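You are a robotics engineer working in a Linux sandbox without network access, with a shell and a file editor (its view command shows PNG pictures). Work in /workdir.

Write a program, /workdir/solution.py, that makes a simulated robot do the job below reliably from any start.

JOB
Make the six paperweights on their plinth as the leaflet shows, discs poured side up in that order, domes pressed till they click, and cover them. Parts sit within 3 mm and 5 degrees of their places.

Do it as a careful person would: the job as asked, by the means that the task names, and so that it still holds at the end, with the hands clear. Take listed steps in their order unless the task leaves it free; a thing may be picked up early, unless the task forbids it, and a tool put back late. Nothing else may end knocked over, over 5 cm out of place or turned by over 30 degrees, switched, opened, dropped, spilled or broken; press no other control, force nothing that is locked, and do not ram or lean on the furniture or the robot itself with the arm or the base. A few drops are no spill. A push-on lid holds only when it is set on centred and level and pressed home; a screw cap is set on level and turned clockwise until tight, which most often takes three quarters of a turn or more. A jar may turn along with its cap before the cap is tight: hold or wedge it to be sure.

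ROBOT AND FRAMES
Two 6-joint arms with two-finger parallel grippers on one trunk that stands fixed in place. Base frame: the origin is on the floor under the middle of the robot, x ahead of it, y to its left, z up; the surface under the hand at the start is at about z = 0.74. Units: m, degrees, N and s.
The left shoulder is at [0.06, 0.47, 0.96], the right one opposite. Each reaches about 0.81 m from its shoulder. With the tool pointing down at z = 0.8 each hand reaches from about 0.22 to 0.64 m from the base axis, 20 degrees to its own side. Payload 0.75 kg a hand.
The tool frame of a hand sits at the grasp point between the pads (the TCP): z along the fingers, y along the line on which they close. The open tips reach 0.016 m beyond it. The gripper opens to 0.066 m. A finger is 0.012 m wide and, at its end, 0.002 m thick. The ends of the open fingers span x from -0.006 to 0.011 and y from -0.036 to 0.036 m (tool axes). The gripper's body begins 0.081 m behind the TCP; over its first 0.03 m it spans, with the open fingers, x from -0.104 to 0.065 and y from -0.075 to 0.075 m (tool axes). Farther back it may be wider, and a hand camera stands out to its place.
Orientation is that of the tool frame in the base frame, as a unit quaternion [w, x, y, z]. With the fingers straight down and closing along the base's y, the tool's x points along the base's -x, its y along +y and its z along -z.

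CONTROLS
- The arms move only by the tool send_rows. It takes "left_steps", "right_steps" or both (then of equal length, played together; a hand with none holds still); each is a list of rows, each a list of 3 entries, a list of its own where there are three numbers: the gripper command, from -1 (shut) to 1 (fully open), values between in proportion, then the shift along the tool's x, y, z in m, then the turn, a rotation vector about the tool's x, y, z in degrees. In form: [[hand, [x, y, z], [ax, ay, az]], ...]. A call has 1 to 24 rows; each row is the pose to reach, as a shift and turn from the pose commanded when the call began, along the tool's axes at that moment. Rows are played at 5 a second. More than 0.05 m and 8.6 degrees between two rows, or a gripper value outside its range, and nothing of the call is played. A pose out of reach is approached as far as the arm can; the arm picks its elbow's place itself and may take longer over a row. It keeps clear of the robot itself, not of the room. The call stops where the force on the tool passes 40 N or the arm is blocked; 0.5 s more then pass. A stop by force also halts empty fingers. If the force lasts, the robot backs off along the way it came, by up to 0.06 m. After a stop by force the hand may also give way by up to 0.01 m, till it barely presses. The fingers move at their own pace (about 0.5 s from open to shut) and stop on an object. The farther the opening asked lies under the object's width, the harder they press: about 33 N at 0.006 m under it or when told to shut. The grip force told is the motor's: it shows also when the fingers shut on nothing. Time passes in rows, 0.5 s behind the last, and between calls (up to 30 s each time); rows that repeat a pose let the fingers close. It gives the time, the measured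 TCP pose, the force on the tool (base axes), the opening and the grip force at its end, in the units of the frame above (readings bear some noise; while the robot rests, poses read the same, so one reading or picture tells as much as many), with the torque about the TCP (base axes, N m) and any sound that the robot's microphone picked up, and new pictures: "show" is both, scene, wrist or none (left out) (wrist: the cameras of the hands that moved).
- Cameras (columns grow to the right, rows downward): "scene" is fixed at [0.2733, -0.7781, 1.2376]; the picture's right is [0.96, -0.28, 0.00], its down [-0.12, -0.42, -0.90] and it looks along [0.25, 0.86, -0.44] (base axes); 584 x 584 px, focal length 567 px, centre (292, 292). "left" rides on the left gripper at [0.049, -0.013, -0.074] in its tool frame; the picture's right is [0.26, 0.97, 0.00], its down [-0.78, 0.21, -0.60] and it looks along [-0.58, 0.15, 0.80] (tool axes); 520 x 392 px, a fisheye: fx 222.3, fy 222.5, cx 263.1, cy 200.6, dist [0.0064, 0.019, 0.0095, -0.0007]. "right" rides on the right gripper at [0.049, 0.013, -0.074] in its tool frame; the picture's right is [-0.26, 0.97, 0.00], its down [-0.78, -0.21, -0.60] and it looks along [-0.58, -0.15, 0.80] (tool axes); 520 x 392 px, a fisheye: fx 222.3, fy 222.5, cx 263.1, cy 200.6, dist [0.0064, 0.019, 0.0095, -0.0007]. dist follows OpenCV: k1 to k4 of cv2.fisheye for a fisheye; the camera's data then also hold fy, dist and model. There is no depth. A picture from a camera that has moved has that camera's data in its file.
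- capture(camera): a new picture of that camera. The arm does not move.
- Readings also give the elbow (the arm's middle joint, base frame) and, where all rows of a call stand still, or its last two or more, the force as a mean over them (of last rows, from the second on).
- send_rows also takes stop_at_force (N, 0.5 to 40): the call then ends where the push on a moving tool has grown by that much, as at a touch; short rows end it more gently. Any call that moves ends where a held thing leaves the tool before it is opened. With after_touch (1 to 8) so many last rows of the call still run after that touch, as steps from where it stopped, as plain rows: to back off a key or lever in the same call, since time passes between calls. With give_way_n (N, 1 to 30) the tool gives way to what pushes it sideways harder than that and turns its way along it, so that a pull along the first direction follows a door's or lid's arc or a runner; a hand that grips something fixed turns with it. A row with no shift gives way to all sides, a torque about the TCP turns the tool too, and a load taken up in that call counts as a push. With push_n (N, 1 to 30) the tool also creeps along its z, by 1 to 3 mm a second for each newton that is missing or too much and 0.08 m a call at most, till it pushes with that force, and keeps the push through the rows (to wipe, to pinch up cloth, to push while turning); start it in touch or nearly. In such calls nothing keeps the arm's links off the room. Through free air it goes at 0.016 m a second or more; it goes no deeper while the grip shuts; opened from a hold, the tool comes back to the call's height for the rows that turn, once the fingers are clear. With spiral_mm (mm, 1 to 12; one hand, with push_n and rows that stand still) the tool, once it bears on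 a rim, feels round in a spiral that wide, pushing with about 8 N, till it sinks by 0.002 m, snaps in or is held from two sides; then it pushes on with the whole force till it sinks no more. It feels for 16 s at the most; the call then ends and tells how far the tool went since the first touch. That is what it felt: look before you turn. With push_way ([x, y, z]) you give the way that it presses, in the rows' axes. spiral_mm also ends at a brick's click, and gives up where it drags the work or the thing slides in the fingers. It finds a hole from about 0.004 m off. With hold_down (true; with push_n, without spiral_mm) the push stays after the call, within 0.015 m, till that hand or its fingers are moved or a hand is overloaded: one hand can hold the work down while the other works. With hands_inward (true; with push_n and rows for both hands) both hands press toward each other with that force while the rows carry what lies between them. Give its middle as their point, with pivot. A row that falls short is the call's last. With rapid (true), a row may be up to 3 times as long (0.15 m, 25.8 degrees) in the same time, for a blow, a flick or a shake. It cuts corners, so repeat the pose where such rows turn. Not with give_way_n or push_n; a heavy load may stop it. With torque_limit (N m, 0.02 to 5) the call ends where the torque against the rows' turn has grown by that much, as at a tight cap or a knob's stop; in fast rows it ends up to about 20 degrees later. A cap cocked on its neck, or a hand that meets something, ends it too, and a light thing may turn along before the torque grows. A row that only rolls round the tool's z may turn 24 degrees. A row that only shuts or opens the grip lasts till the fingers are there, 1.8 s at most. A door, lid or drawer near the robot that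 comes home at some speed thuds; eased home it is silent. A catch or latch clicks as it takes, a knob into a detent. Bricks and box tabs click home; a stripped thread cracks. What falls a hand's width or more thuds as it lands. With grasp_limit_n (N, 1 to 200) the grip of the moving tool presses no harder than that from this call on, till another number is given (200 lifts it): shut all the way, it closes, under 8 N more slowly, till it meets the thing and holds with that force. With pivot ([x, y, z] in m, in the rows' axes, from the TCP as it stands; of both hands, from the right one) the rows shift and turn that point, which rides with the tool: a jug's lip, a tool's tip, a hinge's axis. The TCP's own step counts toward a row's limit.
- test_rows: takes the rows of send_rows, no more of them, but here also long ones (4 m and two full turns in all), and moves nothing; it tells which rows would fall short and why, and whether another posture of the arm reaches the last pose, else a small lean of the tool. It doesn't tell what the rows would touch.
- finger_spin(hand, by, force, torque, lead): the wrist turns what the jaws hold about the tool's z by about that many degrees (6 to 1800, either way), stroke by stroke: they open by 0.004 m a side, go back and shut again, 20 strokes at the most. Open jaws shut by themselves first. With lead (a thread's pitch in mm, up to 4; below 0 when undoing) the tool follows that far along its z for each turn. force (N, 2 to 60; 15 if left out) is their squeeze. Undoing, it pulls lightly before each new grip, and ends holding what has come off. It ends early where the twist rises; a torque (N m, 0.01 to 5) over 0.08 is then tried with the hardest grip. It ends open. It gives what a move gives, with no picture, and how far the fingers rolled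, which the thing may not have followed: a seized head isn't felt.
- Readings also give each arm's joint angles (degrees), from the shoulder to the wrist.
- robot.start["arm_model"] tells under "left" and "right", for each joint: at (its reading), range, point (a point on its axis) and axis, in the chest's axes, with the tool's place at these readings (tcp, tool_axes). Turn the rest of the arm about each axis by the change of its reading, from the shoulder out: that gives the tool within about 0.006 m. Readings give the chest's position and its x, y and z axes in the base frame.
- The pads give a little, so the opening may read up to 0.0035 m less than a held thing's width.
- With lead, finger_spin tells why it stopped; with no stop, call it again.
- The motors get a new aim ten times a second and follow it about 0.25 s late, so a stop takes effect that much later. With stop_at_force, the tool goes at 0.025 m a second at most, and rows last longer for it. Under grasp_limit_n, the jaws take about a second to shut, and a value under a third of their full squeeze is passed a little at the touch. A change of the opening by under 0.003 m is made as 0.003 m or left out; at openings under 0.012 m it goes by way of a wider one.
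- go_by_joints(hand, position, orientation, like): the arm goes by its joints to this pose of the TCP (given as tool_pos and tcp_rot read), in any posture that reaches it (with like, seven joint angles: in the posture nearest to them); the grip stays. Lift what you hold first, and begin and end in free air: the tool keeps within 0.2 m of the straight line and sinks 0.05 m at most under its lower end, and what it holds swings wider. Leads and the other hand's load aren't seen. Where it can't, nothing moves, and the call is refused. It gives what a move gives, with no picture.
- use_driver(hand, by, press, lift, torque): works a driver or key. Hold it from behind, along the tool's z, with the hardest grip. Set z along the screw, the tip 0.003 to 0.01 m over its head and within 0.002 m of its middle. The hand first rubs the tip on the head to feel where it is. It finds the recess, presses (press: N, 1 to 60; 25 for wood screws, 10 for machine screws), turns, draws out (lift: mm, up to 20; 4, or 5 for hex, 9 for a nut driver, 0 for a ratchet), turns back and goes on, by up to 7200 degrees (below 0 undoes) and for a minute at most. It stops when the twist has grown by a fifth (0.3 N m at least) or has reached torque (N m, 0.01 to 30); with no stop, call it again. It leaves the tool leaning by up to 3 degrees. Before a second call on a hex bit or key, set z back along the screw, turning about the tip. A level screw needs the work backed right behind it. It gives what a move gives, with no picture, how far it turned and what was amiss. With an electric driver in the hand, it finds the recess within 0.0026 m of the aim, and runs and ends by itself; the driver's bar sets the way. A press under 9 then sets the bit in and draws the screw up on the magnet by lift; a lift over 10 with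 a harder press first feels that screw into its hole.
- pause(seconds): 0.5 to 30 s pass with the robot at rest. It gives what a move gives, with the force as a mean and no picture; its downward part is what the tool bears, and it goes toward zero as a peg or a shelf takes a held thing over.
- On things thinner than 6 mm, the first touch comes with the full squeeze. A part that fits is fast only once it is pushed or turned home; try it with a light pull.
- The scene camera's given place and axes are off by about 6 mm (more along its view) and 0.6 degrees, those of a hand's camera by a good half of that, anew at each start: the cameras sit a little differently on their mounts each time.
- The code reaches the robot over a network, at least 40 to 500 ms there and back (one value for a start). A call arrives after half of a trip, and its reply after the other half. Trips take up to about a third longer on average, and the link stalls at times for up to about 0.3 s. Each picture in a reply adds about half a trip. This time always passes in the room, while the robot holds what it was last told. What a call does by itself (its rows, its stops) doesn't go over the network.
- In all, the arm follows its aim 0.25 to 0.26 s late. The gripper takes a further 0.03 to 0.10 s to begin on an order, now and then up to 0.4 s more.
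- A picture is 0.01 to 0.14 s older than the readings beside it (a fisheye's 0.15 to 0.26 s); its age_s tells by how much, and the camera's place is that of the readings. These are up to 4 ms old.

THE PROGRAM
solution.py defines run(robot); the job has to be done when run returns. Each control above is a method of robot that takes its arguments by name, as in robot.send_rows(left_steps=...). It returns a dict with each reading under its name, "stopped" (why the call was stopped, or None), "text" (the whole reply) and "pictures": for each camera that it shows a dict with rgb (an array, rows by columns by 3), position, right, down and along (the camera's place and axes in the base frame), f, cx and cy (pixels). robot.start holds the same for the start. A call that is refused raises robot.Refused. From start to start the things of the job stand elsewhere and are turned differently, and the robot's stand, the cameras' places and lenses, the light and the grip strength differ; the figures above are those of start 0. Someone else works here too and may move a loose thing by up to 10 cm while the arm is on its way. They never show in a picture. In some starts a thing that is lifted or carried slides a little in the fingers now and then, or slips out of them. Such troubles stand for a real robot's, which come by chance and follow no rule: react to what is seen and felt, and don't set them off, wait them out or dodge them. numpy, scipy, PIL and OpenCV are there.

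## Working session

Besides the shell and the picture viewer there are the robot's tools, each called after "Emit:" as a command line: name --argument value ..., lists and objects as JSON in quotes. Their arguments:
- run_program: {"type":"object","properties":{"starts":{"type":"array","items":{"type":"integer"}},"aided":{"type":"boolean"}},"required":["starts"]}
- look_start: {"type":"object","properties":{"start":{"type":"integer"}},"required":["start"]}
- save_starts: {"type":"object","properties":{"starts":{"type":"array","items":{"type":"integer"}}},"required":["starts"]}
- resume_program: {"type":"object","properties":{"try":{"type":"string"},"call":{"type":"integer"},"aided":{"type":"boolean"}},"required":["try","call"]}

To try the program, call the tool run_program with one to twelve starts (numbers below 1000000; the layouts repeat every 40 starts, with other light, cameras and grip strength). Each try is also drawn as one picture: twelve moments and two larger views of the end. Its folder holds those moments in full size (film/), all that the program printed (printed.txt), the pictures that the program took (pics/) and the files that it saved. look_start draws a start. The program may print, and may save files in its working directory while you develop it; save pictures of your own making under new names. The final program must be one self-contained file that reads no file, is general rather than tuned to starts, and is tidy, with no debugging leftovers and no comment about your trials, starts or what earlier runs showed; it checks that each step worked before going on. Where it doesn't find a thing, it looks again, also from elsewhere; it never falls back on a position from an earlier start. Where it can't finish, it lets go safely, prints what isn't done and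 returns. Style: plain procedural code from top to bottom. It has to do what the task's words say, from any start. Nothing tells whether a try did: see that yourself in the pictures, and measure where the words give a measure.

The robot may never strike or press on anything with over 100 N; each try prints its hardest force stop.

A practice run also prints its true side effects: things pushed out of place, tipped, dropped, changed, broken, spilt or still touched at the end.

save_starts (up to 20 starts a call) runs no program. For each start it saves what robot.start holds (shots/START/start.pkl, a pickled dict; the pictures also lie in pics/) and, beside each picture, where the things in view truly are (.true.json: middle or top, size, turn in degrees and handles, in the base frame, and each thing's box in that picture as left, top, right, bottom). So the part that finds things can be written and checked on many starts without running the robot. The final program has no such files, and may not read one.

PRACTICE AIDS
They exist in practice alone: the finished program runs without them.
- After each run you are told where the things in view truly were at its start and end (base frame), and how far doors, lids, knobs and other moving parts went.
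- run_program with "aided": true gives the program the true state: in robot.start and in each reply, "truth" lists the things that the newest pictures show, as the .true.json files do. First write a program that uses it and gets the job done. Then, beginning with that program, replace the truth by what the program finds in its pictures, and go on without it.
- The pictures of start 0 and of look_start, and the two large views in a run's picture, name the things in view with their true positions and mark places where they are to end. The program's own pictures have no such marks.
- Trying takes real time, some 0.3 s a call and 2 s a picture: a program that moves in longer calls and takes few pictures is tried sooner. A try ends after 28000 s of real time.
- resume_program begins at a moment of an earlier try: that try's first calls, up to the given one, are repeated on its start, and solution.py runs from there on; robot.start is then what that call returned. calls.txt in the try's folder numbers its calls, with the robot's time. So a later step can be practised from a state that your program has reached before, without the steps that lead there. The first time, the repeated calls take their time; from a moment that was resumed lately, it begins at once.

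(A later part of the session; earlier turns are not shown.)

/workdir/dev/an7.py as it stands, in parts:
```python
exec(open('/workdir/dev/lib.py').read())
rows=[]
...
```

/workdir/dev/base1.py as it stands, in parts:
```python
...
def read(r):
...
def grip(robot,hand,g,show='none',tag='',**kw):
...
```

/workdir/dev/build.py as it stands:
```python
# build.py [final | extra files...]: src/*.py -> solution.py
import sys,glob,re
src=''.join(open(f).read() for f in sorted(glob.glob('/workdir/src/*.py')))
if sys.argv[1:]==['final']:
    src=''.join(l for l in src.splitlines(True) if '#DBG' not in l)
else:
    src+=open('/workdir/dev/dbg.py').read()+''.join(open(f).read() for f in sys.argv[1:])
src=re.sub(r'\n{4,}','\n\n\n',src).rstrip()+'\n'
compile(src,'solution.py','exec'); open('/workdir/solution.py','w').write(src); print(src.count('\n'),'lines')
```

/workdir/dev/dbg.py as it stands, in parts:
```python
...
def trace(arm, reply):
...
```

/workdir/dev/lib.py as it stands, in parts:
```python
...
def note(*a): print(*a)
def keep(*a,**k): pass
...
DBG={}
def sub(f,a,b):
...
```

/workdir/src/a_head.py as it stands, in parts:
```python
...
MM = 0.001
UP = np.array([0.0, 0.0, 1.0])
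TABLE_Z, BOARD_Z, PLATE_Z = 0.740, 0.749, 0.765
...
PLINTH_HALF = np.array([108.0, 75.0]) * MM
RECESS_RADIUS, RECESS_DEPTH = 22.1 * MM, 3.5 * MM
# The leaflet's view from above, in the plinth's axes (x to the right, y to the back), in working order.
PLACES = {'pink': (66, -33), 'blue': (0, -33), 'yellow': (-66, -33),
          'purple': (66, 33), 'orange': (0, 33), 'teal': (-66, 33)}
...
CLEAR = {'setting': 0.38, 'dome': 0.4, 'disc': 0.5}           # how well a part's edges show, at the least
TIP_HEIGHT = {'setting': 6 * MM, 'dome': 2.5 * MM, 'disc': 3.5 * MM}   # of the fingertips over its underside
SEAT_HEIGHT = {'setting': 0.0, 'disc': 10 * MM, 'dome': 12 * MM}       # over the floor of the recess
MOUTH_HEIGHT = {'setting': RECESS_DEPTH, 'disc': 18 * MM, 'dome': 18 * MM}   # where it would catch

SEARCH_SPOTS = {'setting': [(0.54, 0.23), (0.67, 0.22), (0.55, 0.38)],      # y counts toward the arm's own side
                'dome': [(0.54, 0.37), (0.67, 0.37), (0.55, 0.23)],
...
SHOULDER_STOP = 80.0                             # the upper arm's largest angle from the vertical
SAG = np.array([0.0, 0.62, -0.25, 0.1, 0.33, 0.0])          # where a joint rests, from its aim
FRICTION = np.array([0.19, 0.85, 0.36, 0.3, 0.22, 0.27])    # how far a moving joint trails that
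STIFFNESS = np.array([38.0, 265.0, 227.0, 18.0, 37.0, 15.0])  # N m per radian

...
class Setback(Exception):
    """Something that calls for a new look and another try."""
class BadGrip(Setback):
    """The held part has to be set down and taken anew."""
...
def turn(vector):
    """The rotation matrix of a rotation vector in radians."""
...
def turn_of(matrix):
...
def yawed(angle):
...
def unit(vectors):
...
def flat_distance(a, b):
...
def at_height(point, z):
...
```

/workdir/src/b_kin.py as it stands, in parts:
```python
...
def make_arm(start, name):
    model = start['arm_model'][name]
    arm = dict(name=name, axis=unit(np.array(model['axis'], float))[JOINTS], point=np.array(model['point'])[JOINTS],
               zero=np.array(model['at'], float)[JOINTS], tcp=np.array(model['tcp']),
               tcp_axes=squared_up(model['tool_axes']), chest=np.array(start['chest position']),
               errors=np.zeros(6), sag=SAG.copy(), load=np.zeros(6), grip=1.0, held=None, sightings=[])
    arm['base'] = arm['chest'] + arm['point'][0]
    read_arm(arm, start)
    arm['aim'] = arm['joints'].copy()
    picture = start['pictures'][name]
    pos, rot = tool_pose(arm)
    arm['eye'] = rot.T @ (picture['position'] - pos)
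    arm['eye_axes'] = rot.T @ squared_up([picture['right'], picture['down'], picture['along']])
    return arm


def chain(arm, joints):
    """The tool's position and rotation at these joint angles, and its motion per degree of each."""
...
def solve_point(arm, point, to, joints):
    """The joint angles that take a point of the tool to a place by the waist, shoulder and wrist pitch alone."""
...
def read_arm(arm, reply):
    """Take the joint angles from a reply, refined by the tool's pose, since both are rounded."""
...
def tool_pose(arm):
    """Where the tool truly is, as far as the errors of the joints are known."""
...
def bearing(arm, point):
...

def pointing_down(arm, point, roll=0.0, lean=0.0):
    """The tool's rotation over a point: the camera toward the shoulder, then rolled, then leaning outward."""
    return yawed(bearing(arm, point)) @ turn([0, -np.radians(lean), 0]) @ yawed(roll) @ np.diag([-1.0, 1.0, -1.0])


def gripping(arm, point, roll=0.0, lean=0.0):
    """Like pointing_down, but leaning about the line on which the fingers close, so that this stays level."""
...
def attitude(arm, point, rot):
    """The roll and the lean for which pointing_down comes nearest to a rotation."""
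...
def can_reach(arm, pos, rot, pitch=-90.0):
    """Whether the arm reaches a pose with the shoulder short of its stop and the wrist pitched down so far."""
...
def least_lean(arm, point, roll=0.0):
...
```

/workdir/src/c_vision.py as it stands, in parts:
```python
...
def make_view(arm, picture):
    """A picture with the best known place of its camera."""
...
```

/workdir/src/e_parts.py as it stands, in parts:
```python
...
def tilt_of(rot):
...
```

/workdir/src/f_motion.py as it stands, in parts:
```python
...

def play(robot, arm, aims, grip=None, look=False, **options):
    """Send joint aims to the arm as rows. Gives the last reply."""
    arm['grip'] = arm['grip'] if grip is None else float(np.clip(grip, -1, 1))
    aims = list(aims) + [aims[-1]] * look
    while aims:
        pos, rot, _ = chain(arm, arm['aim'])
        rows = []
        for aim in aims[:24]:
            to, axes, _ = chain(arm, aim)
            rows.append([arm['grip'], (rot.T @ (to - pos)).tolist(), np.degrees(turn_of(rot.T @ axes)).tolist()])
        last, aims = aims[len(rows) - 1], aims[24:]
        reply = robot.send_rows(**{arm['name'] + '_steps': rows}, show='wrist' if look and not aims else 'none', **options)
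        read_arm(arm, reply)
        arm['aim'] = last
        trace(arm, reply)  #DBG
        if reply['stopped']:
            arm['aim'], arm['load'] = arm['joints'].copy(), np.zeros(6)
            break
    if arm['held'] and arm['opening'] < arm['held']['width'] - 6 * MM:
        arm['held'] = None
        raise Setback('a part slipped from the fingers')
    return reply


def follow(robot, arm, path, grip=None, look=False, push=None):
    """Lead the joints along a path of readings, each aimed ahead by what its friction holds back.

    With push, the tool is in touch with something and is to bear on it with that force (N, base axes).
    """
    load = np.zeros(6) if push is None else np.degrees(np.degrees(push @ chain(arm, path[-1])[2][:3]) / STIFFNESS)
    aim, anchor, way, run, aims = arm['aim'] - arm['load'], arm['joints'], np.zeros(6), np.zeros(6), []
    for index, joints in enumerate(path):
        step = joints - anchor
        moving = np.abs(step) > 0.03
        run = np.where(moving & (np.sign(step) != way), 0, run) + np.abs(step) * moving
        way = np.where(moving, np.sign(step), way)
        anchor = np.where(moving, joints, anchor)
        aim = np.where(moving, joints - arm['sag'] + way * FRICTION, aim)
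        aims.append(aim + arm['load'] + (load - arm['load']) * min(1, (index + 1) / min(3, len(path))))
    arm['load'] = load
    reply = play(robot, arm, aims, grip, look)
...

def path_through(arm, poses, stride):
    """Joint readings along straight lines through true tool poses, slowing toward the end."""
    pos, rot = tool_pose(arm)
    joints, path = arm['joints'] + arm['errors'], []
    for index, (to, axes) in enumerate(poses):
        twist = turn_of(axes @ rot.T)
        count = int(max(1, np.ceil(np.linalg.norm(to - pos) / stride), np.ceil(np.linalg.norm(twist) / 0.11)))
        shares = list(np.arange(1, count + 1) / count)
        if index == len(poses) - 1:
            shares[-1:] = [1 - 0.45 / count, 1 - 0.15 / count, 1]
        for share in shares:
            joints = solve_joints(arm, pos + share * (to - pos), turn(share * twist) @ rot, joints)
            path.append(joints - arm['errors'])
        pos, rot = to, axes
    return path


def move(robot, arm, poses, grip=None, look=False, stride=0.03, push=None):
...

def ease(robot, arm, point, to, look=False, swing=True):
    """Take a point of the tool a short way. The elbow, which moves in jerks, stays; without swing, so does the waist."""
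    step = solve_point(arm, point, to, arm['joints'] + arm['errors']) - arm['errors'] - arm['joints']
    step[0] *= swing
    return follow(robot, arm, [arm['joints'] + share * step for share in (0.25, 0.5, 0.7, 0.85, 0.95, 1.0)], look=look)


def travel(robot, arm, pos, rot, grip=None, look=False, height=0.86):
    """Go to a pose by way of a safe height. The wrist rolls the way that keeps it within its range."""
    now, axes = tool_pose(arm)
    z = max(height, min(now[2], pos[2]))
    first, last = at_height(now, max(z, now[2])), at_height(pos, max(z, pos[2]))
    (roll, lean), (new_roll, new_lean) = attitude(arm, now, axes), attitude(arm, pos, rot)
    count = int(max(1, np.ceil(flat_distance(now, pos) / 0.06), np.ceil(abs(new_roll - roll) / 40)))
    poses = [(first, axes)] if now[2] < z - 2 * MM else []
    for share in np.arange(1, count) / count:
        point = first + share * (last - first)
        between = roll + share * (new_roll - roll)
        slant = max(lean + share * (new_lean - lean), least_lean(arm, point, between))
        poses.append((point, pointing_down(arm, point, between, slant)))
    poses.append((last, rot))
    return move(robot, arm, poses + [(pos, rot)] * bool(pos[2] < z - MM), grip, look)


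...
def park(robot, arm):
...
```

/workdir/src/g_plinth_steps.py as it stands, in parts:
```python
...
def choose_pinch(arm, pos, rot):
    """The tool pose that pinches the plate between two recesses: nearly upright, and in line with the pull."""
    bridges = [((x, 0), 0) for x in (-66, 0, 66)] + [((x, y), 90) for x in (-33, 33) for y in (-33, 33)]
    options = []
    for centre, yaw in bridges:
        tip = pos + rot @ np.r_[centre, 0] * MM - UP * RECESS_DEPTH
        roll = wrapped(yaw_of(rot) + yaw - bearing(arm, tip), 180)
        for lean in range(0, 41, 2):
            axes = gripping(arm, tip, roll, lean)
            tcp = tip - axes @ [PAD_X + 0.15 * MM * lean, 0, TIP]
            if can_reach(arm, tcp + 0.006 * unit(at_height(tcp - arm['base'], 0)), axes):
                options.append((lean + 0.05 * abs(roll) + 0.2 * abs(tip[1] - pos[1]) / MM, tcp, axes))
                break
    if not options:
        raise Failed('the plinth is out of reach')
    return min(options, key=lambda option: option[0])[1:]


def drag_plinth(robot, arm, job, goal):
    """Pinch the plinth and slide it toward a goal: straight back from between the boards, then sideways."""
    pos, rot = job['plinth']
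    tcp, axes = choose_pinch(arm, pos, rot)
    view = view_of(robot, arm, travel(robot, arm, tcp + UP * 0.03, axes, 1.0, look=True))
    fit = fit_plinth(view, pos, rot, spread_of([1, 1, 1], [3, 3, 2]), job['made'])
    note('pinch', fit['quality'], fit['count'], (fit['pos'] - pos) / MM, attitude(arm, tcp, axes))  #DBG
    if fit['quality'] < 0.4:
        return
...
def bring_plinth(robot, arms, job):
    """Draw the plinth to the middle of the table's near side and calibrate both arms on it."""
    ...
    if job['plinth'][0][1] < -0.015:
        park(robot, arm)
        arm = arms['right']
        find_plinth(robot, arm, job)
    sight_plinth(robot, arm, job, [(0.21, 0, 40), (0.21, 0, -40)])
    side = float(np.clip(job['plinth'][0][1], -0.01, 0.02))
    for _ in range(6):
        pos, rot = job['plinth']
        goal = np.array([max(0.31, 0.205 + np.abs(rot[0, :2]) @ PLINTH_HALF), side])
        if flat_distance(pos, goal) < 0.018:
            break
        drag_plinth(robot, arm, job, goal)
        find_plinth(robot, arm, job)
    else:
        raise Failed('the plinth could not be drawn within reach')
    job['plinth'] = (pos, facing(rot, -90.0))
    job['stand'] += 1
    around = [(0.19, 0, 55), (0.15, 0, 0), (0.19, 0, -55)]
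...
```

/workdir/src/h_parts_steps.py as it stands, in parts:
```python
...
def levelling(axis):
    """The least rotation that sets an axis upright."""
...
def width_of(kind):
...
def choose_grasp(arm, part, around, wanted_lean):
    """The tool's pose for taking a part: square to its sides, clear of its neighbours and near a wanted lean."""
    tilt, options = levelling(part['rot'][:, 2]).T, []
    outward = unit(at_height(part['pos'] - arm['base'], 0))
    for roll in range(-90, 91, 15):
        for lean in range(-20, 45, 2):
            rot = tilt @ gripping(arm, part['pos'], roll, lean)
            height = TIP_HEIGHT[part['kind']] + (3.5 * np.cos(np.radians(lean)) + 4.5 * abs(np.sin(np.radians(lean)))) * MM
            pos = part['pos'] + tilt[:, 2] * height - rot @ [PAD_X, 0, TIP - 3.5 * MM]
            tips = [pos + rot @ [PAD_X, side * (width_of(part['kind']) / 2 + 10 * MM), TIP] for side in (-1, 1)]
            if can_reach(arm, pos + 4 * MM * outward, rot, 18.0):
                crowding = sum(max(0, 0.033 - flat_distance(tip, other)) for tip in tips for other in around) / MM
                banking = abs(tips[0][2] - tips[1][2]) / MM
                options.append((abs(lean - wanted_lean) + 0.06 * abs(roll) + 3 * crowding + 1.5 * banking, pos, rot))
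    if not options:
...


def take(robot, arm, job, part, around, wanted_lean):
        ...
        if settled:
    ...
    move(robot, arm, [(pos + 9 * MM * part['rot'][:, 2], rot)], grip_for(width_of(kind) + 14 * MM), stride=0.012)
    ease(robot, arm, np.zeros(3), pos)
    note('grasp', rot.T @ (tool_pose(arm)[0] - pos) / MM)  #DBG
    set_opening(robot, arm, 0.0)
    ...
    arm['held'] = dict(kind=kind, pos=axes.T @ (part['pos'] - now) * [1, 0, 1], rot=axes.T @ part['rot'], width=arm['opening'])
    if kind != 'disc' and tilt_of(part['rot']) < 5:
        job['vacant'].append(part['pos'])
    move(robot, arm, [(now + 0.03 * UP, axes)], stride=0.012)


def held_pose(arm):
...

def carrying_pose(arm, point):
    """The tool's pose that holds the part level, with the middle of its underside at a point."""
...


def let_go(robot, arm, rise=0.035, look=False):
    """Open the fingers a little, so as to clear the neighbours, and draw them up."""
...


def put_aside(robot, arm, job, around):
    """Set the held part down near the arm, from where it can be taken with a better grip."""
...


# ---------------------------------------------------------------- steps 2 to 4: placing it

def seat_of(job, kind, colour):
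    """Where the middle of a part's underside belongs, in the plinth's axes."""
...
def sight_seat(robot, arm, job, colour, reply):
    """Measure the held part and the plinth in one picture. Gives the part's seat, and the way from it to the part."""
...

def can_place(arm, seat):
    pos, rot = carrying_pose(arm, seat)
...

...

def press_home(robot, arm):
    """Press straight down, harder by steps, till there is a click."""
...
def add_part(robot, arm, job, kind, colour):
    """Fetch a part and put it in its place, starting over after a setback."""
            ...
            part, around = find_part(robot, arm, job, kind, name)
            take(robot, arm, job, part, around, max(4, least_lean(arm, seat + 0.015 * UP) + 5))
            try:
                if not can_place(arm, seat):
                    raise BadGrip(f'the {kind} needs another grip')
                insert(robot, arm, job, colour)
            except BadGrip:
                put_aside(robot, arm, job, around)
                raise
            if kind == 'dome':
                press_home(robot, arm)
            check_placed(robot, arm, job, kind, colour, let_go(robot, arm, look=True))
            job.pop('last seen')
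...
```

```bash
cd /workdir; cat > /tmp/e.py <<'E'
exec(open('/workdir/dev/lib.py').read())
sub('a_head','''SAG = np.array([0.0, 0.62, -0.25, 0.1, 0.33, 0.0])          # where a joint rests, from its aim
FRICTION = np.array([0.19, 0.85, 0.36, 0.3, 0.22, 0.27])    # how far a moving joint trails that
''','''# How far a joint's aim has to lead it, turning up and turning down, and how that grows with its lever.
LEAD = np.array([[0.12, 1.73, 0.47, 0.35, -0.09, 0.18], [-0.15, 1.01, -0.2, -0.3, -0.48, -0.22]])
LEAD_PER_LEVER = np.array([[0, 2.6, 0, 0, -6, 0], [0, 4.7, 0, 0, -6, 0]])
''')
sub('a_head',"'disc': 3.5 * MM}","'disc': 3 * MM}")
sub('a_head',"22.1 * MM, 3.5 * MM","22.1 * MM, 3.2 * MM")
sub('a_head',"SEARCH_SPOTS =","TIPPING = 10.0                                   # a part goes in tipped, so that its low edge finds the way\n\nSEARCH_SPOTS =")
sub('b_kin',"sag=SAG.copy()","lead=LEAD.copy()")
sub('b_kin','''def pointing_down(''','''def outward(arm, point):
    return unit(at_height(point - arm['base'], 0))


def pointing_down(''')
s=open('/workdir/src/f_motion.py').read()
a=s.index('def play('); b=s.index('def path_through')
s=s[:a]+'''def play(robot, arm, aims, grip=None, look=False, **options):
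    """Send joint aims to the arm as rows. Gives the last reply."""
    arm['grip'] = arm['grip'] if grip is None else float(np.clip(grip, -1, 1))
    steps = [arm['aim']]
    for aim in aims + [aims[-1]] * look:
        (pos, rot, _), (to, axes, _) = chain(arm, steps[-1]), chain(arm, aim)
        count = int(max(np.linalg.norm(to - pos) / 0.046, np.linalg.norm(turn_of(rot.T @ axes)) / 0.14)) + 1
        steps += list(np.linspace(steps[-1], aim, count + 1)[1:])
    for first in range(1, len(steps), 24):
        pos, rot, _ = chain(arm, arm['aim'])
        poses = [chain(arm, aim) for aim in steps[first:first + 24]]
        rows = [[arm['grip'], (rot.T @ (to - pos)).tolist(), np.degrees(turn_of(rot.T @ axes)).tolist()] for to, axes, _ in poses]
        show = 'wrist' if look and first + 24 >= len(steps) else 'none'
        reply = robot.send_rows(**{arm['name'] + '_steps': rows}, show=show, **options)
        read_arm(arm, reply)
        arm['aim'] = steps[first + len(rows) - 1]
        trace(arm, reply)  #DBG
        if reply['stopped']:
            arm['aim'], arm['load'] = arm['joints'].copy(), np.zeros(6)
            break
    if arm['held'] and (arm['opening'] < arm['held']['width'] - 6 * MM or 'left the tool' in str(reply['stopped'])):
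        arm['held'] = None
        raise Setback('a part slipped from the fingers')
    return reply


def follow(robot, arm, path, grip=None, look=False, push=None):
    """Lead the joints along a path of readings, each aimed ahead by what its friction holds back.

    With push, the tool is in touch with something and is to bear on it with that force (N, base axes).
    In free air, what the joints miss corrects their leads.
    """
    load = np.zeros(6) if push is None else np.degrees(np.degrees(push @ chain(arm, path[-1])[2][:3]) / STIFFNESS)
    aim, anchor, way, aims = arm['aim'] - arm['load'], arm['joints'], np.zeros(6), []
    run = np.zeros(6)  #DBG
    for index, joints in enumerate(path):
        moving = np.abs(joints - anchor) > 0.03
        run = np.where(moving & (np.sign(joints - anchor) != way), 0, run) + np.abs(joints - anchor) * moving  #DBG
        way, anchor = np.where(moving, np.sign(joints - anchor), way), np.where(moving, joints, anchor)
        leads = arm['lead'] + LEAD_PER_LEVER * np.degrees(chain(arm, joints)[2][2])
        aim = np.where(moving, joints + np.where(way > 0, *leads), aim)
        aims.append(aim + arm['load'] + (load - arm['load']) * min(1, (index + 1) / min(3, len(path))))
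    arm['load'] = load
    reply = play(robot, arm, aims, grip, look)
    miss = arm['joints'] - path[-1]
    if push is None and not reply['stopped']:
        arm['lead'] = arm['lead'] - 0.45 * np.clip(miss, -0.6, 0.6) * [way > 0, way < 0]
    keep('move', hand=arm['name'], joints=arm['joints'], aim=arm['aim'], way=way, run=run, free=push is None, opening=arm['opening'], step=path[-1] - path[max(-3, -len(path))])  #DBG
    note('   miss', miss, (chain(arm, arm['joints'])[0] - chain(arm, path[-1])[0]) @ yawed(bearing(arm, tool_pose(arm)[0])) / MM)  #DBG
    return reply


'''+s[b:]
a=s.index('def ease('); b=s.index('def travel')
s=s[:a]+'''def ease(robot, arm, point, to, look=False, push=None):
    """Take a point of the tool a short way. The elbow, which moves in jerks, stays."""
    step = solve_point(arm, point, to, arm['joints'] + arm['errors']) - arm['errors'] - arm['joints']
    return follow(robot, arm, [arm['joints'] + share * step for share in (0.3, 0.6, 0.85, 1.0)], look=look, push=push)


def settle(robot, arm, point, to, slack):
    """Ease a point of the tool to a place till it is within the slack: outward, sideways and in height (mm)."""
    for _ in range(5):
        pos, rot = tool_pose(arm)
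        if (np.abs((pos + rot @ point - to) @ yawed(bearing(arm, to))) < np.array(slack) * MM).all():
            break
        ease(robot, arm, point, to)


'''+s[b:]
open('/workdir/src/f_motion.py','w').write(s)
sub('g_plinth',"0.006 * unit(at_height(tcp - arm['base'], 0))","0.006 * outward(arm, tcp)")
sub('h_parts',"    outward = unit(at_height(part['pos'] - arm['base'], 0))\n","")
sub('h_parts',"4 * MM * outward,","4 * MM * outward(arm, pos),")
sub('h_parts',"    ease(robot, arm, np.zeros(3), pos)\n    note('grasp'","    settle(robot, arm, np.zeros(3), pos, (1.8, 2.5, 1.3))\n    note('grasp'")
sub('h_parts',"""    if kind != 'disc' and tilt_of(part['rot']) < 5:
        job['vacant'].append(part['pos'])
""","")
s=open('/workdir/src/h_parts_steps.py').read()
a=s.index('def carrying_pose'); b=s.index('def let_go')
s=s[:a]+'''def carrying_pose(arm, point, tipping):
    """The tool's pose that holds the middle of the part's underside at a point, its near edge tipped down."""
    rot = gripping(arm, point)
    rot = turn(np.radians(tipping) * np.cross(outward(arm, point), UP)) @ levelling(rot @ arm['held']['rot'][:, 2]) @ rot
    return point - rot @ arm['held']['pos'], rot


'''+s[b:]
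a=s.index('def put_aside'); b=s.index('# ---------------------------------------------------------------- steps 2 to 4: placing it')
s=s[:a]+'''def put_aside(robot, arm, job):
    """Set the held part down on the bare table near the arm, from where it can be taken with a better grip."""
    held, spot = arm['held'], np.array([0.335, np.sign(arm['base'][1]) * 0.215, TABLE_Z])
    lean = min((lean for lean in range(-10, 30) if can_reach(arm, spot + 0.02 * UP, gripping(arm, spot, 0, lean), 17.0)),
               key=lambda lean: tilt_of(gripping(arm, spot, 0, lean) @ held['rot']))
    rot = gripping(arm, spot, 0, lean)
    rim = width_of(held['kind']) / 2 * np.sin(np.radians(tilt_of(rot @ held['rot'])))
    pos = spot + rim * UP - rot @ held['pos']
    travel(robot, arm, pos + 0.012 * UP, rot, height=0.835)
    ease(robot, arm, np.zeros(3), pos - MM * UP, push=0 * UP)
    let_go(robot, arm)
    job['last seen'] = spot


'''+s[b:]
a=s.index('def can_place'); b=s.index('def press_home')
s=s[:a]+'''def choose_tipping(arm, seat):
    """Which edge of the held part goes first: the one that leaves the hand more upright."""
    poses = {tipping: carrying_pose(arm, seat + 3 * MM * outward(arm, seat), tipping) for tipping in (TIPPING, -TIPPING)}
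    options = [(tilt_of(-rot), tipping) for tipping, (pos, rot) in poses.items() if can_reach(arm, pos, rot, 17.0)]
    if not options or min(options)[0] > 22:
        raise BadGrip(f'the {arm["held"]["kind"]} needs another grip')
    return min(options)[1]


def insert(robot, arm, job, colour):
    """Land the tipped part a little off its seat, and slide it till its low edge meets the seat's wall."""
    kind = arm['held']['kind']
    mouth = MOUTH_HEIGHT[kind] - SEAT_HEIGHT[kind]
    seat = arm['plinth'][0] + arm['plinth'][1] @ seat_of(job, kind, colour)
    for _ in range(4):
        tipping = choose_tipping(arm, seat)
        way = outward(arm, seat) * np.sign(tipping) * (1 if kind == 'dome' else -1)
        over = carrying_pose(arm, seat - 3 * MM * way + (mouth + 20 * MM) * UP, tipping)
        seat, gap = sight_seat(robot, arm, job, colour, travel(robot, arm, *over, look=True, height=over[0][2]))
        start = seat - 3 * MM * way + (mouth + 8 * MM) * UP
        move(robot, arm, [carrying_pose(arm, start, tipping)], stride=0.006)
        settle(robot, arm, arm['held']['pos'], start, (2.0, 1.2, 3.0))
        note('start', tipping, attitude(arm, *tool_pose(arm)), (held_pose(arm)[0] - seat) @ yawed(bearing(arm, seat)) / MM)  #DBG
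        reply = ease(robot, arm, arm['held']['pos'], at_height(start, seat[2] + mouth - 3 * MM), look=True, push=0 * UP)
        sight_seat(robot, arm, job, colour, reply)  #DBG
        for stroke in (3, 5.5, 8):
            to = seat + stroke * MM * way + (mouth - (2.5 + stroke / 3) * MM) * UP
            seat, gap = sight_seat(robot, arm, job, colour, ease(robot, arm, arm['held']['pos'], to, look=True, push=0 * UP))
            dip = mouth - gap[2] + width_of(kind) / 2 * np.sin(np.radians(tilt_of(held_pose(arm)[1])))
            note('stroke', stroke, 'along', gap @ way / MM, 'dip', dip / MM, reply[arm['name'] + '_contact_force'])  #DBG
            if dip > 2 * MM and flat_distance(gap, UP) < 1.6 * MM and gap @ way > -0.3 * MM:
                return
            if gap @ way > 1.6 * MM:
                break
    raise BadGrip(f'the {kind} does not go in')


'''+s[b:]
open('/workdir/src/h_parts_steps.py','w').write(s)
sub('h_parts','''max(4, least_lean(arm, seat + 0.015 * UP) + 5))
            try:
                if not can_place(arm, seat):
                    raise BadGrip(f'the {kind} needs another grip')
                insert(robot, arm, job, colour)
            except BadGrip:
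                put_aside(robot, arm, job, around)
                raise
            if kind == 'dome':
                press_home(robot, arm)
''','''max(0, least_lean(arm, seat + 0.015 * UP) - 4))
            try:
                insert(robot, arm, job, colour)
            except BadGrip:
                put_aside(robot, arm, job)
                raise
''')
sub('h_parts',"    move(robot, arm, [(now + 0.03 * UP, axes)], stride=0.012)","    move(robot, arm, [(at_height(now, max(now[2] + 0.03, 0.81)), axes)], stride=0.015)")
E
python3 /tmp/e.py; cat > dev/exp14.py <<'E'
def run(robot):
    arms=DBG['arms']={n:make_arm(robot.start,n) for n in ('left','right')}
    for n,a in arms.items(): a['first_view']=make_view(a,robot.start['pictures'][n])
    job=dict(stand=0,made={})
    bring_plinth(robot,arms,job)
    for kind,hand,n in (('setting','left',6),('disc','right',6),('dome','left',1)):
        for colour in list(PLACES)[:n]:
            add_part(robot,arms[hand],job,kind,colour)
        park(robot,arms[hand])
    keep('state', arms=arms, job=job, kind='end', colour='', call=DBG['call'])
E
sed -n '/def insert/,/def press_home/p' src/h_parts_steps.py | head -5; python3 dev/build.py dev/exp14.py
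```

```text
def insert(robot, arm, job, colour):
    """Land the tipped part a little off its seat, and slide it till its low edge meets the seat's wall."""
    kind = arm['held']['kind']
    mouth = MOUTH_HEIGHT[kind] - SEAT_HEIGHT[kind]
    seat = arm['plinth'][0] + arm['plinth'][1] @ seat_of(job, kind, colour)
1153 lines
```

```bash
cd /workdir; cat > /tmp/e.py <<'E'
exec(open('/workdir/dev/lib.py').read())
sub('h_parts',"look=True, height=over[0][2]))","look=True, height=0.835))")
sub('g_plinth',"max(0.31, 0.205 + np.abs","max(0.295, 0.197 + np.abs")
sub('g_plinth',"< 0.018:","< 0.016:")
E
python3 /tmp/e.py; python3 dev/build.py dev/exp14.py
```

```text
1153 lines
```

Emit:
run_program --starts '[3]'

```text
start 3: the program crashed; ended at 970 s after 413 calls; force stops 12, the hardest at 40 N; side effects: pw dome1 is still touched; picture: runs/015_start3/film.png
truly, at the start (base frame, m): slate plinth middle [0.592, -0.038, 0.752], turned -76.0 degrees; metal setting middle [0.517, 0.219, 0.758], turned 16.0 degrees; teal poured disc middle [0.54, -0.357, 0.759], turned -90.0 degrees; metal setting middle [0.553, 0.152, 0.758], turned -90.0 degrees; orange poured disc middle [0.598, -0.357, 0.759], turned -90.0 degrees; metal setting middle [0.604, 0.218, 0.758], turned 24.0 degrees; purple poured disc middle [0.54, -0.233, 0.759], turned -90.0 degrees; metal setting middle [0.625, 0.152, 0.758], turned -90.0 degrees; yellow poured disc middle [0.598, -0.295, 0.759], turned -90.0 degrees; metal setting middle [0.697, 0.224, 0.758], turned -90.0 degrees; blue poured disc middle [0.598, -0.233, 0.759], turned -90.0 degrees; metal setting middle [0.697, 0.152, 0.758], turned -90.0 degrees; pink poured disc middle [0.54, -0.295, 0.759], turned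 -90.0 degrees; clear cover middle [0.723, -0.295, 0.784], turned -90.0 degrees; glass dome middle [0.52, 0.394, 0.758], turned -5.0 degrees; glass dome middle [0.519, 0.306, 0.76], turned -139.0 degrees
truly, at the end (base frame, m): slate plinth middle [0.305, -0.012, 0.752], turned -87.0 degrees; metal setting middle [0.276, -0.08, 0.77], turned -34.0 degrees; teal poured disc middle [0.334, 0.054, 0.775], turned -40.0 degrees; metal setting middle [0.273, -0.015, 0.77], turned -125.0 degrees; orange poured disc middle [0.337, -0.01, 0.775], turned -42.0 degrees; metal setting middle [0.27, 0.051, 0.77], turned -16.0 degrees; purple poured disc middle [0.341, -0.077, 0.775], turned -1.0 degrees; metal setting middle [0.34, -0.077, 0.77], turned -124.0 degrees; yellow poured disc middle [0.27, 0.052, 0.775], turned -40.0 degrees; metal setting middle [0.337, -0.01, 0.77], turned -130.0 degrees; blue poured disc middle [0.273, -0.016, 0.775], turned -39.0 degrees; metal setting middle [0.334, 0.054, 0.77], turned -117.0 degrees; pink poured disc middle [0.277, -0.08, 0.775], turned -55.0 degrees; clear cover middle [0.723, -0.295, 0.784], turned -90.0 degrees; glass dome middle [0.273, -0.076, 0.804], turned -40.0 degrees; glass dome middle [0.518, 0.303, 0.76], turned -139.0 degrees
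Traceback (most recent call last):
  File "solution.py", line 1107, in add_part
    insert(robot, arm, job, colour)
    ~~~~~~^^^^^^^^^^^^^^^^^^^^^^^^^
  File "solution.py", line 1047, in insert
    seat, gap = sight_seat(robot, arm, job, colour, travel(robot, arm, *over, look=True, height=0.835))
                ~~~~~~~~~~^^^^^^^^^^^^^^^^^^^^^^^^^^^^^^^^^^^^^^^^^^^^^^^^^^^^^^^^^^^^^^^^^^^^^^^^^^^^^
  File "solution.py", line 1022, in sight_seat
    plinth = refit_plinth(view, arm, job, [fit])
  File "solution.py", line 1009, in refit_plinth
    raise PlinthMoved('the plinth is not where it was seen')
<run_path>.PlinthMoved: the plinth is not where it was seen

During handling of the above exception, another exception occurred:

Traceback (most recent call last):
  File "solution.py", line 1151, in run
    add_part(robot,arms[hand],job,kind,colour)
    ~~~~~~~~^^^^^^^^^^^^^^^^^^^^^^^^^^^^^^^^^^
  File "solution.py", line 1117, in add_part
    raise Failed(str(setback))
<run_path>.Failed: the plinth is not where it was seen
```

```bash
cd /workdir; grep -v "miss\|  held\|  plinth\|survey\|  foot" runs/015_start3/log.txt | cut -c1-170 | sed -n '/=====/,$p' | grep -v "gap \|grasp\|shut" | head -150
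```

```text
c44 v14 ===== setting pink
c46 v16 hover setting 0.575 193 [0.27 0.65 3.48] [515.0 234.7 747.1] tilt 0.613 (-8.16e-16 -0)
c54 v17 start 10.0 (-0.248 11.4) [3.47 0.78 13.1]
c56 v19 stroke 3 along 0.999 dip 3.1 (1.2 -1.7 8.3)
c59 v20 placed setting pink 0.507 172 [-0.90 0.15 0.45] tilt 1.2 setting
c59 v20 ===== setting blue
c62 v22 hover setting 0.615 192 [-0.48 0.80 9.72] [554.5 168.0 747.2] tilt 1.2 (2.95e-16 -0)
c63 v23 hover setting 0.596 193 [0.01 0.29 0.50] [554.5 168.3 747.7] tilt 1.4 (7.94e-16 -0)
c72 v24 start 10.0 (-0.287 9.5) [2.97 0.09 10.3]
c74 v26 stroke 3 along 0.225 dip 3.2 (-2.7 7.6 5.4)
c77 v27 placed setting blue 0.537 171 [-0.90 -0.32 0.58] tilt 1.2 setting
c77 v27 ===== setting yellow
c79 v29 hover setting 0.526 194 [2.64 -1.77 -0.09] [604.9 234.6 746.8] tilt 0.595 (5.02e-16 -0)
c81 v29 REPLY stopped in row 4 (left hand): the force on the tool passed its limit at 40 N (the readings are from after the stop); the commanded pose is now the measured 
c82 v29 REPLY None (stops so far: 1, the hardest at 40 N) (-27.0 12.0 4.4)
c83 v29 REPLY stopped in row 4 (left hand): the force on the tool passed its limit at 40 N (the readings are from after the stop); the commanded pose is now the measured 
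c84 v29 REPLY None (stops so far: 2, the hardest at 40 N) (-31.3 13.9 6.4)
c85 v29 REPLY stopped in row 2 (left hand): the force on the tool passed its limit at 40 N (the readings are from after the stop); the commanded pose is now the measured 
c86 v29 REPLY None (stops so far: 3, the hardest at 40 N) (12.4 -3.8 1.5)
c86 v29 SETBACK the setting was not gripped
c87 v29 REPLY None (stops so far: 3, the hardest at 40 N) (21.7 -8.4 -1.8)
c88 v29 REPLY None (stops so far: 3, the hardest at 40 N) (-1.0 0.7 -6.7)
c88 v29 ===== setting yellow
c89 v29 REPLY None (stops so far: 3, the hardest at 40 N) (23.7 -10.4 1.2)
c90 v30 REPLY None (stops so far: 3, the hardest at 40 N) (4.9 -1.8 3.8)
c90 v31 hover setting 0.583 192 [-3.39 -0.86 11.5] [604.0 234.9 746.8] tilt 0.707 (-7.34e-15 2.0)
c91 v31 REPLY None (stops so far: 3, the hardest at 40 N) (-12.5 5.7 3.4)
c91 v32 hover setting 0.535 193 [0.18 -0.07 0.11] [604.2 234.9 747.0] tilt 0.199 (6.42e-16 2.0)
c92 v32 REPLY None (stops so far: 3, the hardest at 40 N) (-7.4 2.8 4.0)
c93 v32 REPLY None (stops so far: 3, the hardest at 40 N) (-20.6 9.3 2.7)
c94 v32 REPLY None (stops so far: 3, the hardest at 40 N) (0.5 -0.5 -5.4)
c95 v32 REPLY None (stops so far: 3, the hardest at 40 N) (5.3 -1.7 0.4)
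c96 v32 REPLY None (stops so far: 3, the hardest at 40 N) (27.1 -12.0 -5.4)
c97 v32 REPLY None (stops so far: 3, the hardest at 40 N) (-2.0 2.6 2.3)
c98 v33 REPLY None (stops so far: 3, the hardest at 40 N) (2.2 -3.4 4.2)
c99 v33 REPLY None (stops so far: 3, the hardest at 40 N) (1.7 -1.7 0)
c100 v33 REPLY None (stops so far: 3, the hardest at 40 N) (4.4 -9.1 -2.2)
c100 v33 start -10.0 (0.308 -6.9) [-3.03 -0.43 9.47]
c101 v33 REPLY None (stops so far: 3, the hardest at 40 N) (-1.3 1.8 9.3)
c102 v34 REPLY None (stops so far: 3, the hardest at 40 N) (-3.1 4.8 12.2)
c102 v35 stroke 3 along 1.0 dip 3.0 (-1.3 1.8 9.3)
c103 v35 REPLY None (stops so far: 3, the hardest at 40 N) (-4.9 8.4 6.9)
c104 v35 REPLY None (stops so far: 3, the hardest at 40 N) (0.8 0.4 -7.4)
c105 v35 REPLY None (stops so far: 3, the hardest at 40 N) (4.0 -8.0 -5.0)
c105 v36 placed setting yellow 0.513 177 [0.16 0.20 1.87] tilt 3.6 setting
c105 v36 ===== setting purple
c106 v36 REPLY None (stops so far: 3, the hardest at 40 N) (-18.8 9.3 -3.3)
c107 v37 REPLY None (stops so far: 3, the hardest at 40 N) (-15.8 8.6 1.6)
c107 v38 hover setting 0.553 190 [0.99 -1.52 2.98] [627.1 169.1 747.7] tilt 0.617 (-5.88e-15 14.0)
c108 v38 REPLY None (stops so far: 3, the hardest at 40 N) (-23.1 11.7 2.6)
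c109 v38 REPLY None (stops so far: 3, the hardest at 40 N) (0 -0.1 3.2)
c110 v38 REPLY None (stops so far: 3, the hardest at 40 N) (14.2 -7.2 -5.6)
c111 v38 REPLY None (stops so far: 3, the hardest at 40 N) (8.4 -4.9 3.1)
c112 v38 REPLY None (stops so far: 3, the hardest at 40 N) (-0.6 -0.8 -7.2)
c113 v38 REPLY None (stops so far: 3, the hardest at 40 N) (30.3 -16.2 -5.9)
c114 v38 REPLY None (stops so far: 3, the hardest at 40 N) (13.2 -5.3 -6.8)
c115 v38 REPLY None (stops so far: 3, the hardest at 40 N) (-6.2 11.3 2.3)
c116 v39 REPLY None (stops so far: 3, the hardest at 40 N) (-13.4 23.7 0.8)
c117 v39 REPLY None (stops so far: 3, the hardest at 40 N) (0.7 0.1 -3.6)
c118 v39 REPLY None (stops so far: 3, the hardest at 40 N) (-10.8 21.2 3.9)
c119 v39 REPLY None (stops so far: 3, the hardest at 40 N) (-3.2 7.1 -5.4)
c119 v39 start -10.0 (0.167 3.4) [-4.56 0.07 9.32]
c120 v39 REPLY None (stops so far: 3, the hardest at 40 N) (-3.7 7.6 13.9)
c121 v40 REPLY None (stops so far: 3, the hardest at 40 N) (-7.2 13.5 9.3)
c121 v41 stroke 3 along 1.7 dip 3.6 (-3.7 7.6 13.9)
c122 v41 REPLY None (stops so far: 3, the hardest at 40 N) (0.4 -0.4 3.3)
c123 v42 REPLY None (stops so far: 3, the hardest at 40 N) (9.9 -16.7 -3.9)
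c124 v42 REPLY None (stops so far: 3, the hardest at 40 N) (-3.0 5.0 2.9)
c125 v42 REPLY None (stops so far: 3, the hardest at 40 N) (9.9 -21.0 -7.1)
c126 v42 REPLY None (stops so far: 3, the hardest at 40 N) (11.6 -22.8 -5.6)
c126 v42 start 10.0 (-0.753 15.2) [1.66 -0.77 9.72]
c127 v42 REPLY None (stops so far: 3, the hardest at 40 N) (-7.3 12.7 6.2)
c128 v43 REPLY None (stops so far: 3, the hardest at 40 N) (-5.3 8.2 1.9)
c128 v44 stroke 3 along 1.2 dip 3.4 (-7.3 12.7 6.2)
c129 v44 REPLY None (stops so far: 3, the hardest at 40 N) (-4.3 9.7 3.6)
c130 v44 REPLY None (stops so far: 3, the hardest at 40 N) (5.0 -7.9 -6.8)
c131 v44 REPLY None (stops so far: 3, the hardest at 40 N) (1.0 -2.1 -6.0)
c131 v45 placed setting purple 0.559 169 [-1.20 -0.74 -0.10] tilt 0.507 setting
c131 v45 ===== setting orange
c132 v45 REPLY None (stops so far: 3, the hardest at 40 N) (-18.6 8.5 -4.3)
c133 v46 REPLY None (stops so far: 3, the hardest at 40 N) (-8.8 3.5 4.6)
c133 v47 hover setting 0.417 186 [0.29 -2.70 3.12] [696.4 242.3 747.3] tilt 0.375 (6.25e-16 26.0)
c134 v47 REPLY None (stops so far: 3, the hardest at 40 N) (3.6 -1.5 3.8)
c135 v47 REPLY None (stops so far: 3, the hardest at 40 N) (0.4 0.8 3.8)
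c136 v47 REPLY None (stops so far: 3, the hardest at 40 N) (-14.3 6.2 5.1)
c137 v47 REPLY None (stops so far: 3, the hardest at 40 N) (2.4 -1.3 -7.4)
c138 v47 REPLY None (stops so far: 3, the hardest at 40 N) (1.9 -3.0 4.6)
c139 v48 REPLY None (stops so far: 3, the hardest at 40 N) (2.2 -1.7 3.4)
c140 v48 REPLY None (stops so far: 3, the hardest at 40 N) (7.1 -13.4 -7.0)
c141 v48 REPLY None (stops so far: 3, the hardest at 40 N) (6.0 -10.9 -6.4)
c141 v48 start -10.0 (-0.769 14.3) [-4.28 1.19 9.59]
c142 v48 REPLY None (stops so far: 3, the hardest at 40 N) (-5.8 10.3 9.6)
c143 v49 REPLY None (stops so far: 3, the hardest at 40 N) (-2.2 3.6 9.1)
c143 v50 stroke 3 along 1.3 dip 3.5 (-5.8 10.3 9.6)
c144 v50 REPLY None (stops so far: 3, the hardest at 40 N) (-0.2 0.8 6.3)
c145 v50 REPLY None (stops so far: 3, the hardest at 40 N) (-0.4 0.7 -8.2)
c146 v50 REPLY None (stops so far: 3, the hardest at 40 N) (1.1 -0.7 -7.4)
c146 v51 placed setting orange 0.534 167 [0.54 0.17 0.51] tilt 1.9 setting
c146 v51 ===== setting teal
c147 v51 REPLY None (stops so far: 3, the hardest at 40 N) (-19.7 9.1 -3.8)
c148 v52 REPLY None (stops so far: 3, the hardest at 40 N) (-24.7 10.2 2.5)
c148 v53 hover setting 0.473 185 [-0.80 -2.30 5.00] [698.6 170.0 747.7] tilt 0.584 (7.03e-16 36.0)
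c149 v53 REPLY None (stops so far: 3, the hardest at 40 N) (-20.9 9.5 4.3)
c150 v53 REPLY None (stops so far: 3, the hardest at 40 N) (8.7 -3.7 2.1)
c151 v53 REPLY None (stops so far: 3, the hardest at 40 N) (-10.6 5.1 3.3)
c152 v53 REPLY None (stops so far: 3, the hardest at 40 N) (6.9 -2.8 -7.7)
c153 v53 REPLY None (stops so far: 3, the hardest at 40 N) (3.5 -1.3 3.8)
c154 v53 REPLY None (stops so far: 3, the hardest at 40 N) (-3.9 2.3 10.2)
c155 v53 REPLY None (stops so far: 3, the hardest at 40 N) (-2.2 1.6 4.4)
c156 v53 REPLY None (stops so far: 3, the hardest at 40 N) (-1.4 1.4 -8.7)
c156 v53 SETBACK the setting needs another grip
c157 v53 REPLY None (stops so far: 3, the hardest at 40 N) (-0.4 -0.9 -7.8)
c158 v53 REPLY None (stops so far: 3, the hardest at 40 N) (0.5 -0.8 -7.8)
c158 v53 ===== setting teal
c159 v53 REPLY None (stops so far: 3, the hardest at 40 N) (-0.7 -0.7 -7.3)
c160 v54 REPLY None (stops so far: 3, the hardest at 40 N) (1.2 -0.9 4.7)
c160 v55 hover setting 0.599 194 [-2.15 1.66 -2.49] [334.6 213.5 739.0] tilt 1.0 (2.31e-16 -0)
c161 v55 REPLY None (stops so far: 3, the hardest at 40 N) (1.9 -1.3 5.0)
c162 v55 REPLY None (stops so far: 3, the hardest at 40 N) (-0.3 -0.2 3.3)
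c163 v55 REPLY None (stops so far: 3, the hardest at 40 N) (4.8 -5.3 7.8)
c164 v55 REPLY None (stops so far: 3, the hardest at 40 N) (0.9 -0.4 -8.2)
c165 v55 REPLY None (stops so far: 3, the hardest at 40 N) (-5.4 6.9 3.2)
c166 v56 REPLY None (stops so far: 3, the hardest at 40 N) (2.7 -4.0 2.7)
c167 v56 REPLY None (stops so far: 3, the hardest at 40 N) (0.5 -2.7 3.1)
c168 v56 REPLY None (stops so far: 3, the hardest at 40 N) (10.9 -15.6 -6.4)
c169 v56 REPLY None (stops so far: 3, the hardest at 40 N) (0.9 -0.8 -7.0)
c170 v56 REPLY None (stops so far: 3, the hardest at 40 N) (-0.5 -0.1 -6.6)
c170 v56 start -10.0 (-0.795 -8.2) [-3.05 -0.21 10.7]
c171 v56 REPLY None (stops so far: 3, the hardest at 40 N) (-3.1 4.7 6.0)
c172 v57 REPLY None (stops so far: 3, the hardest at 40 N) (-10.1 15.6 10.2)
c172 v58 stroke 3 along 1.0 dip 3.3 (-3.1 4.7 6.0)
c173 v58 REPLY None (stops so far: 3, the hardest at 40 N) (-5.0 9.6 6.5)
c174 v58 REPLY None (stops so far: 3, the hardest at 40 N) (-0.2 0.3 -7.0)
c175 v58 REPLY None (stops so far: 3, the hardest at 40 N) (-1.0 0.2 -6.3)
c175 v59 placed setting teal 0.512 183 [0.55 0.43 0.68] tilt 3.2 setting
c176 v59 REPLY None (stops so far: 3, the hardest at 40 N) (2.5 0.4 -4.5)
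c176 v59 ===== disc pink
c177 v59 REPLY None (stops so far: 3, the hardest at 40 N) (-13.3 -7.9 -2.4)
c178 v60 REPLY None (stops so far: 3, the hardest at 40 N) (-2.4 -1.7 3.8)
c178 v61 hover pink 0.713 69 [1.64 0.51 2.14] [544.3 -289.5 754.4] tilt 0.51 (7.96e-17 -0)
c179 v61 REPLY None (stops so far: 3, the hardest at 40 N) (-10.6 -4.3 3.1)
c180 v61 REPLY None (stops so far: 3, the hardest at 40 N) (0 0.7 3.5)
c181 v61 REPLY None (stops so far: 3, the hardest at 40 N) (-10.7 -3.3 2.4)
c182 v61 REPLY None (stops so far: 3, the hardest at 40 N) (-12.4 -3.2 2.5)
c183 v61 REPLY None (stops so far: 3, the hardest at 40 N) (2.3 0.7 -7.2)
c184 v61 REPLY None (stops so far: 3, the hardest at 40 N) (1.1 0.9 5.1)
c185 v62 REPLY None (stops so far: 3, the hardest at 40 N) (-3.5 -8.3 3.2)
c186 v62 REPLY None (stops so far: 3, the hardest at 40 N) (2.6 5.4 -5.0)
c186 v62 start 10.0 (-0.0997 9.2) [3.77 -0.15 17.1]
c187 v62 REPLY None (stops so far: 3, the hardest at 40 N) (-3.0 -6.1 8.2)
```

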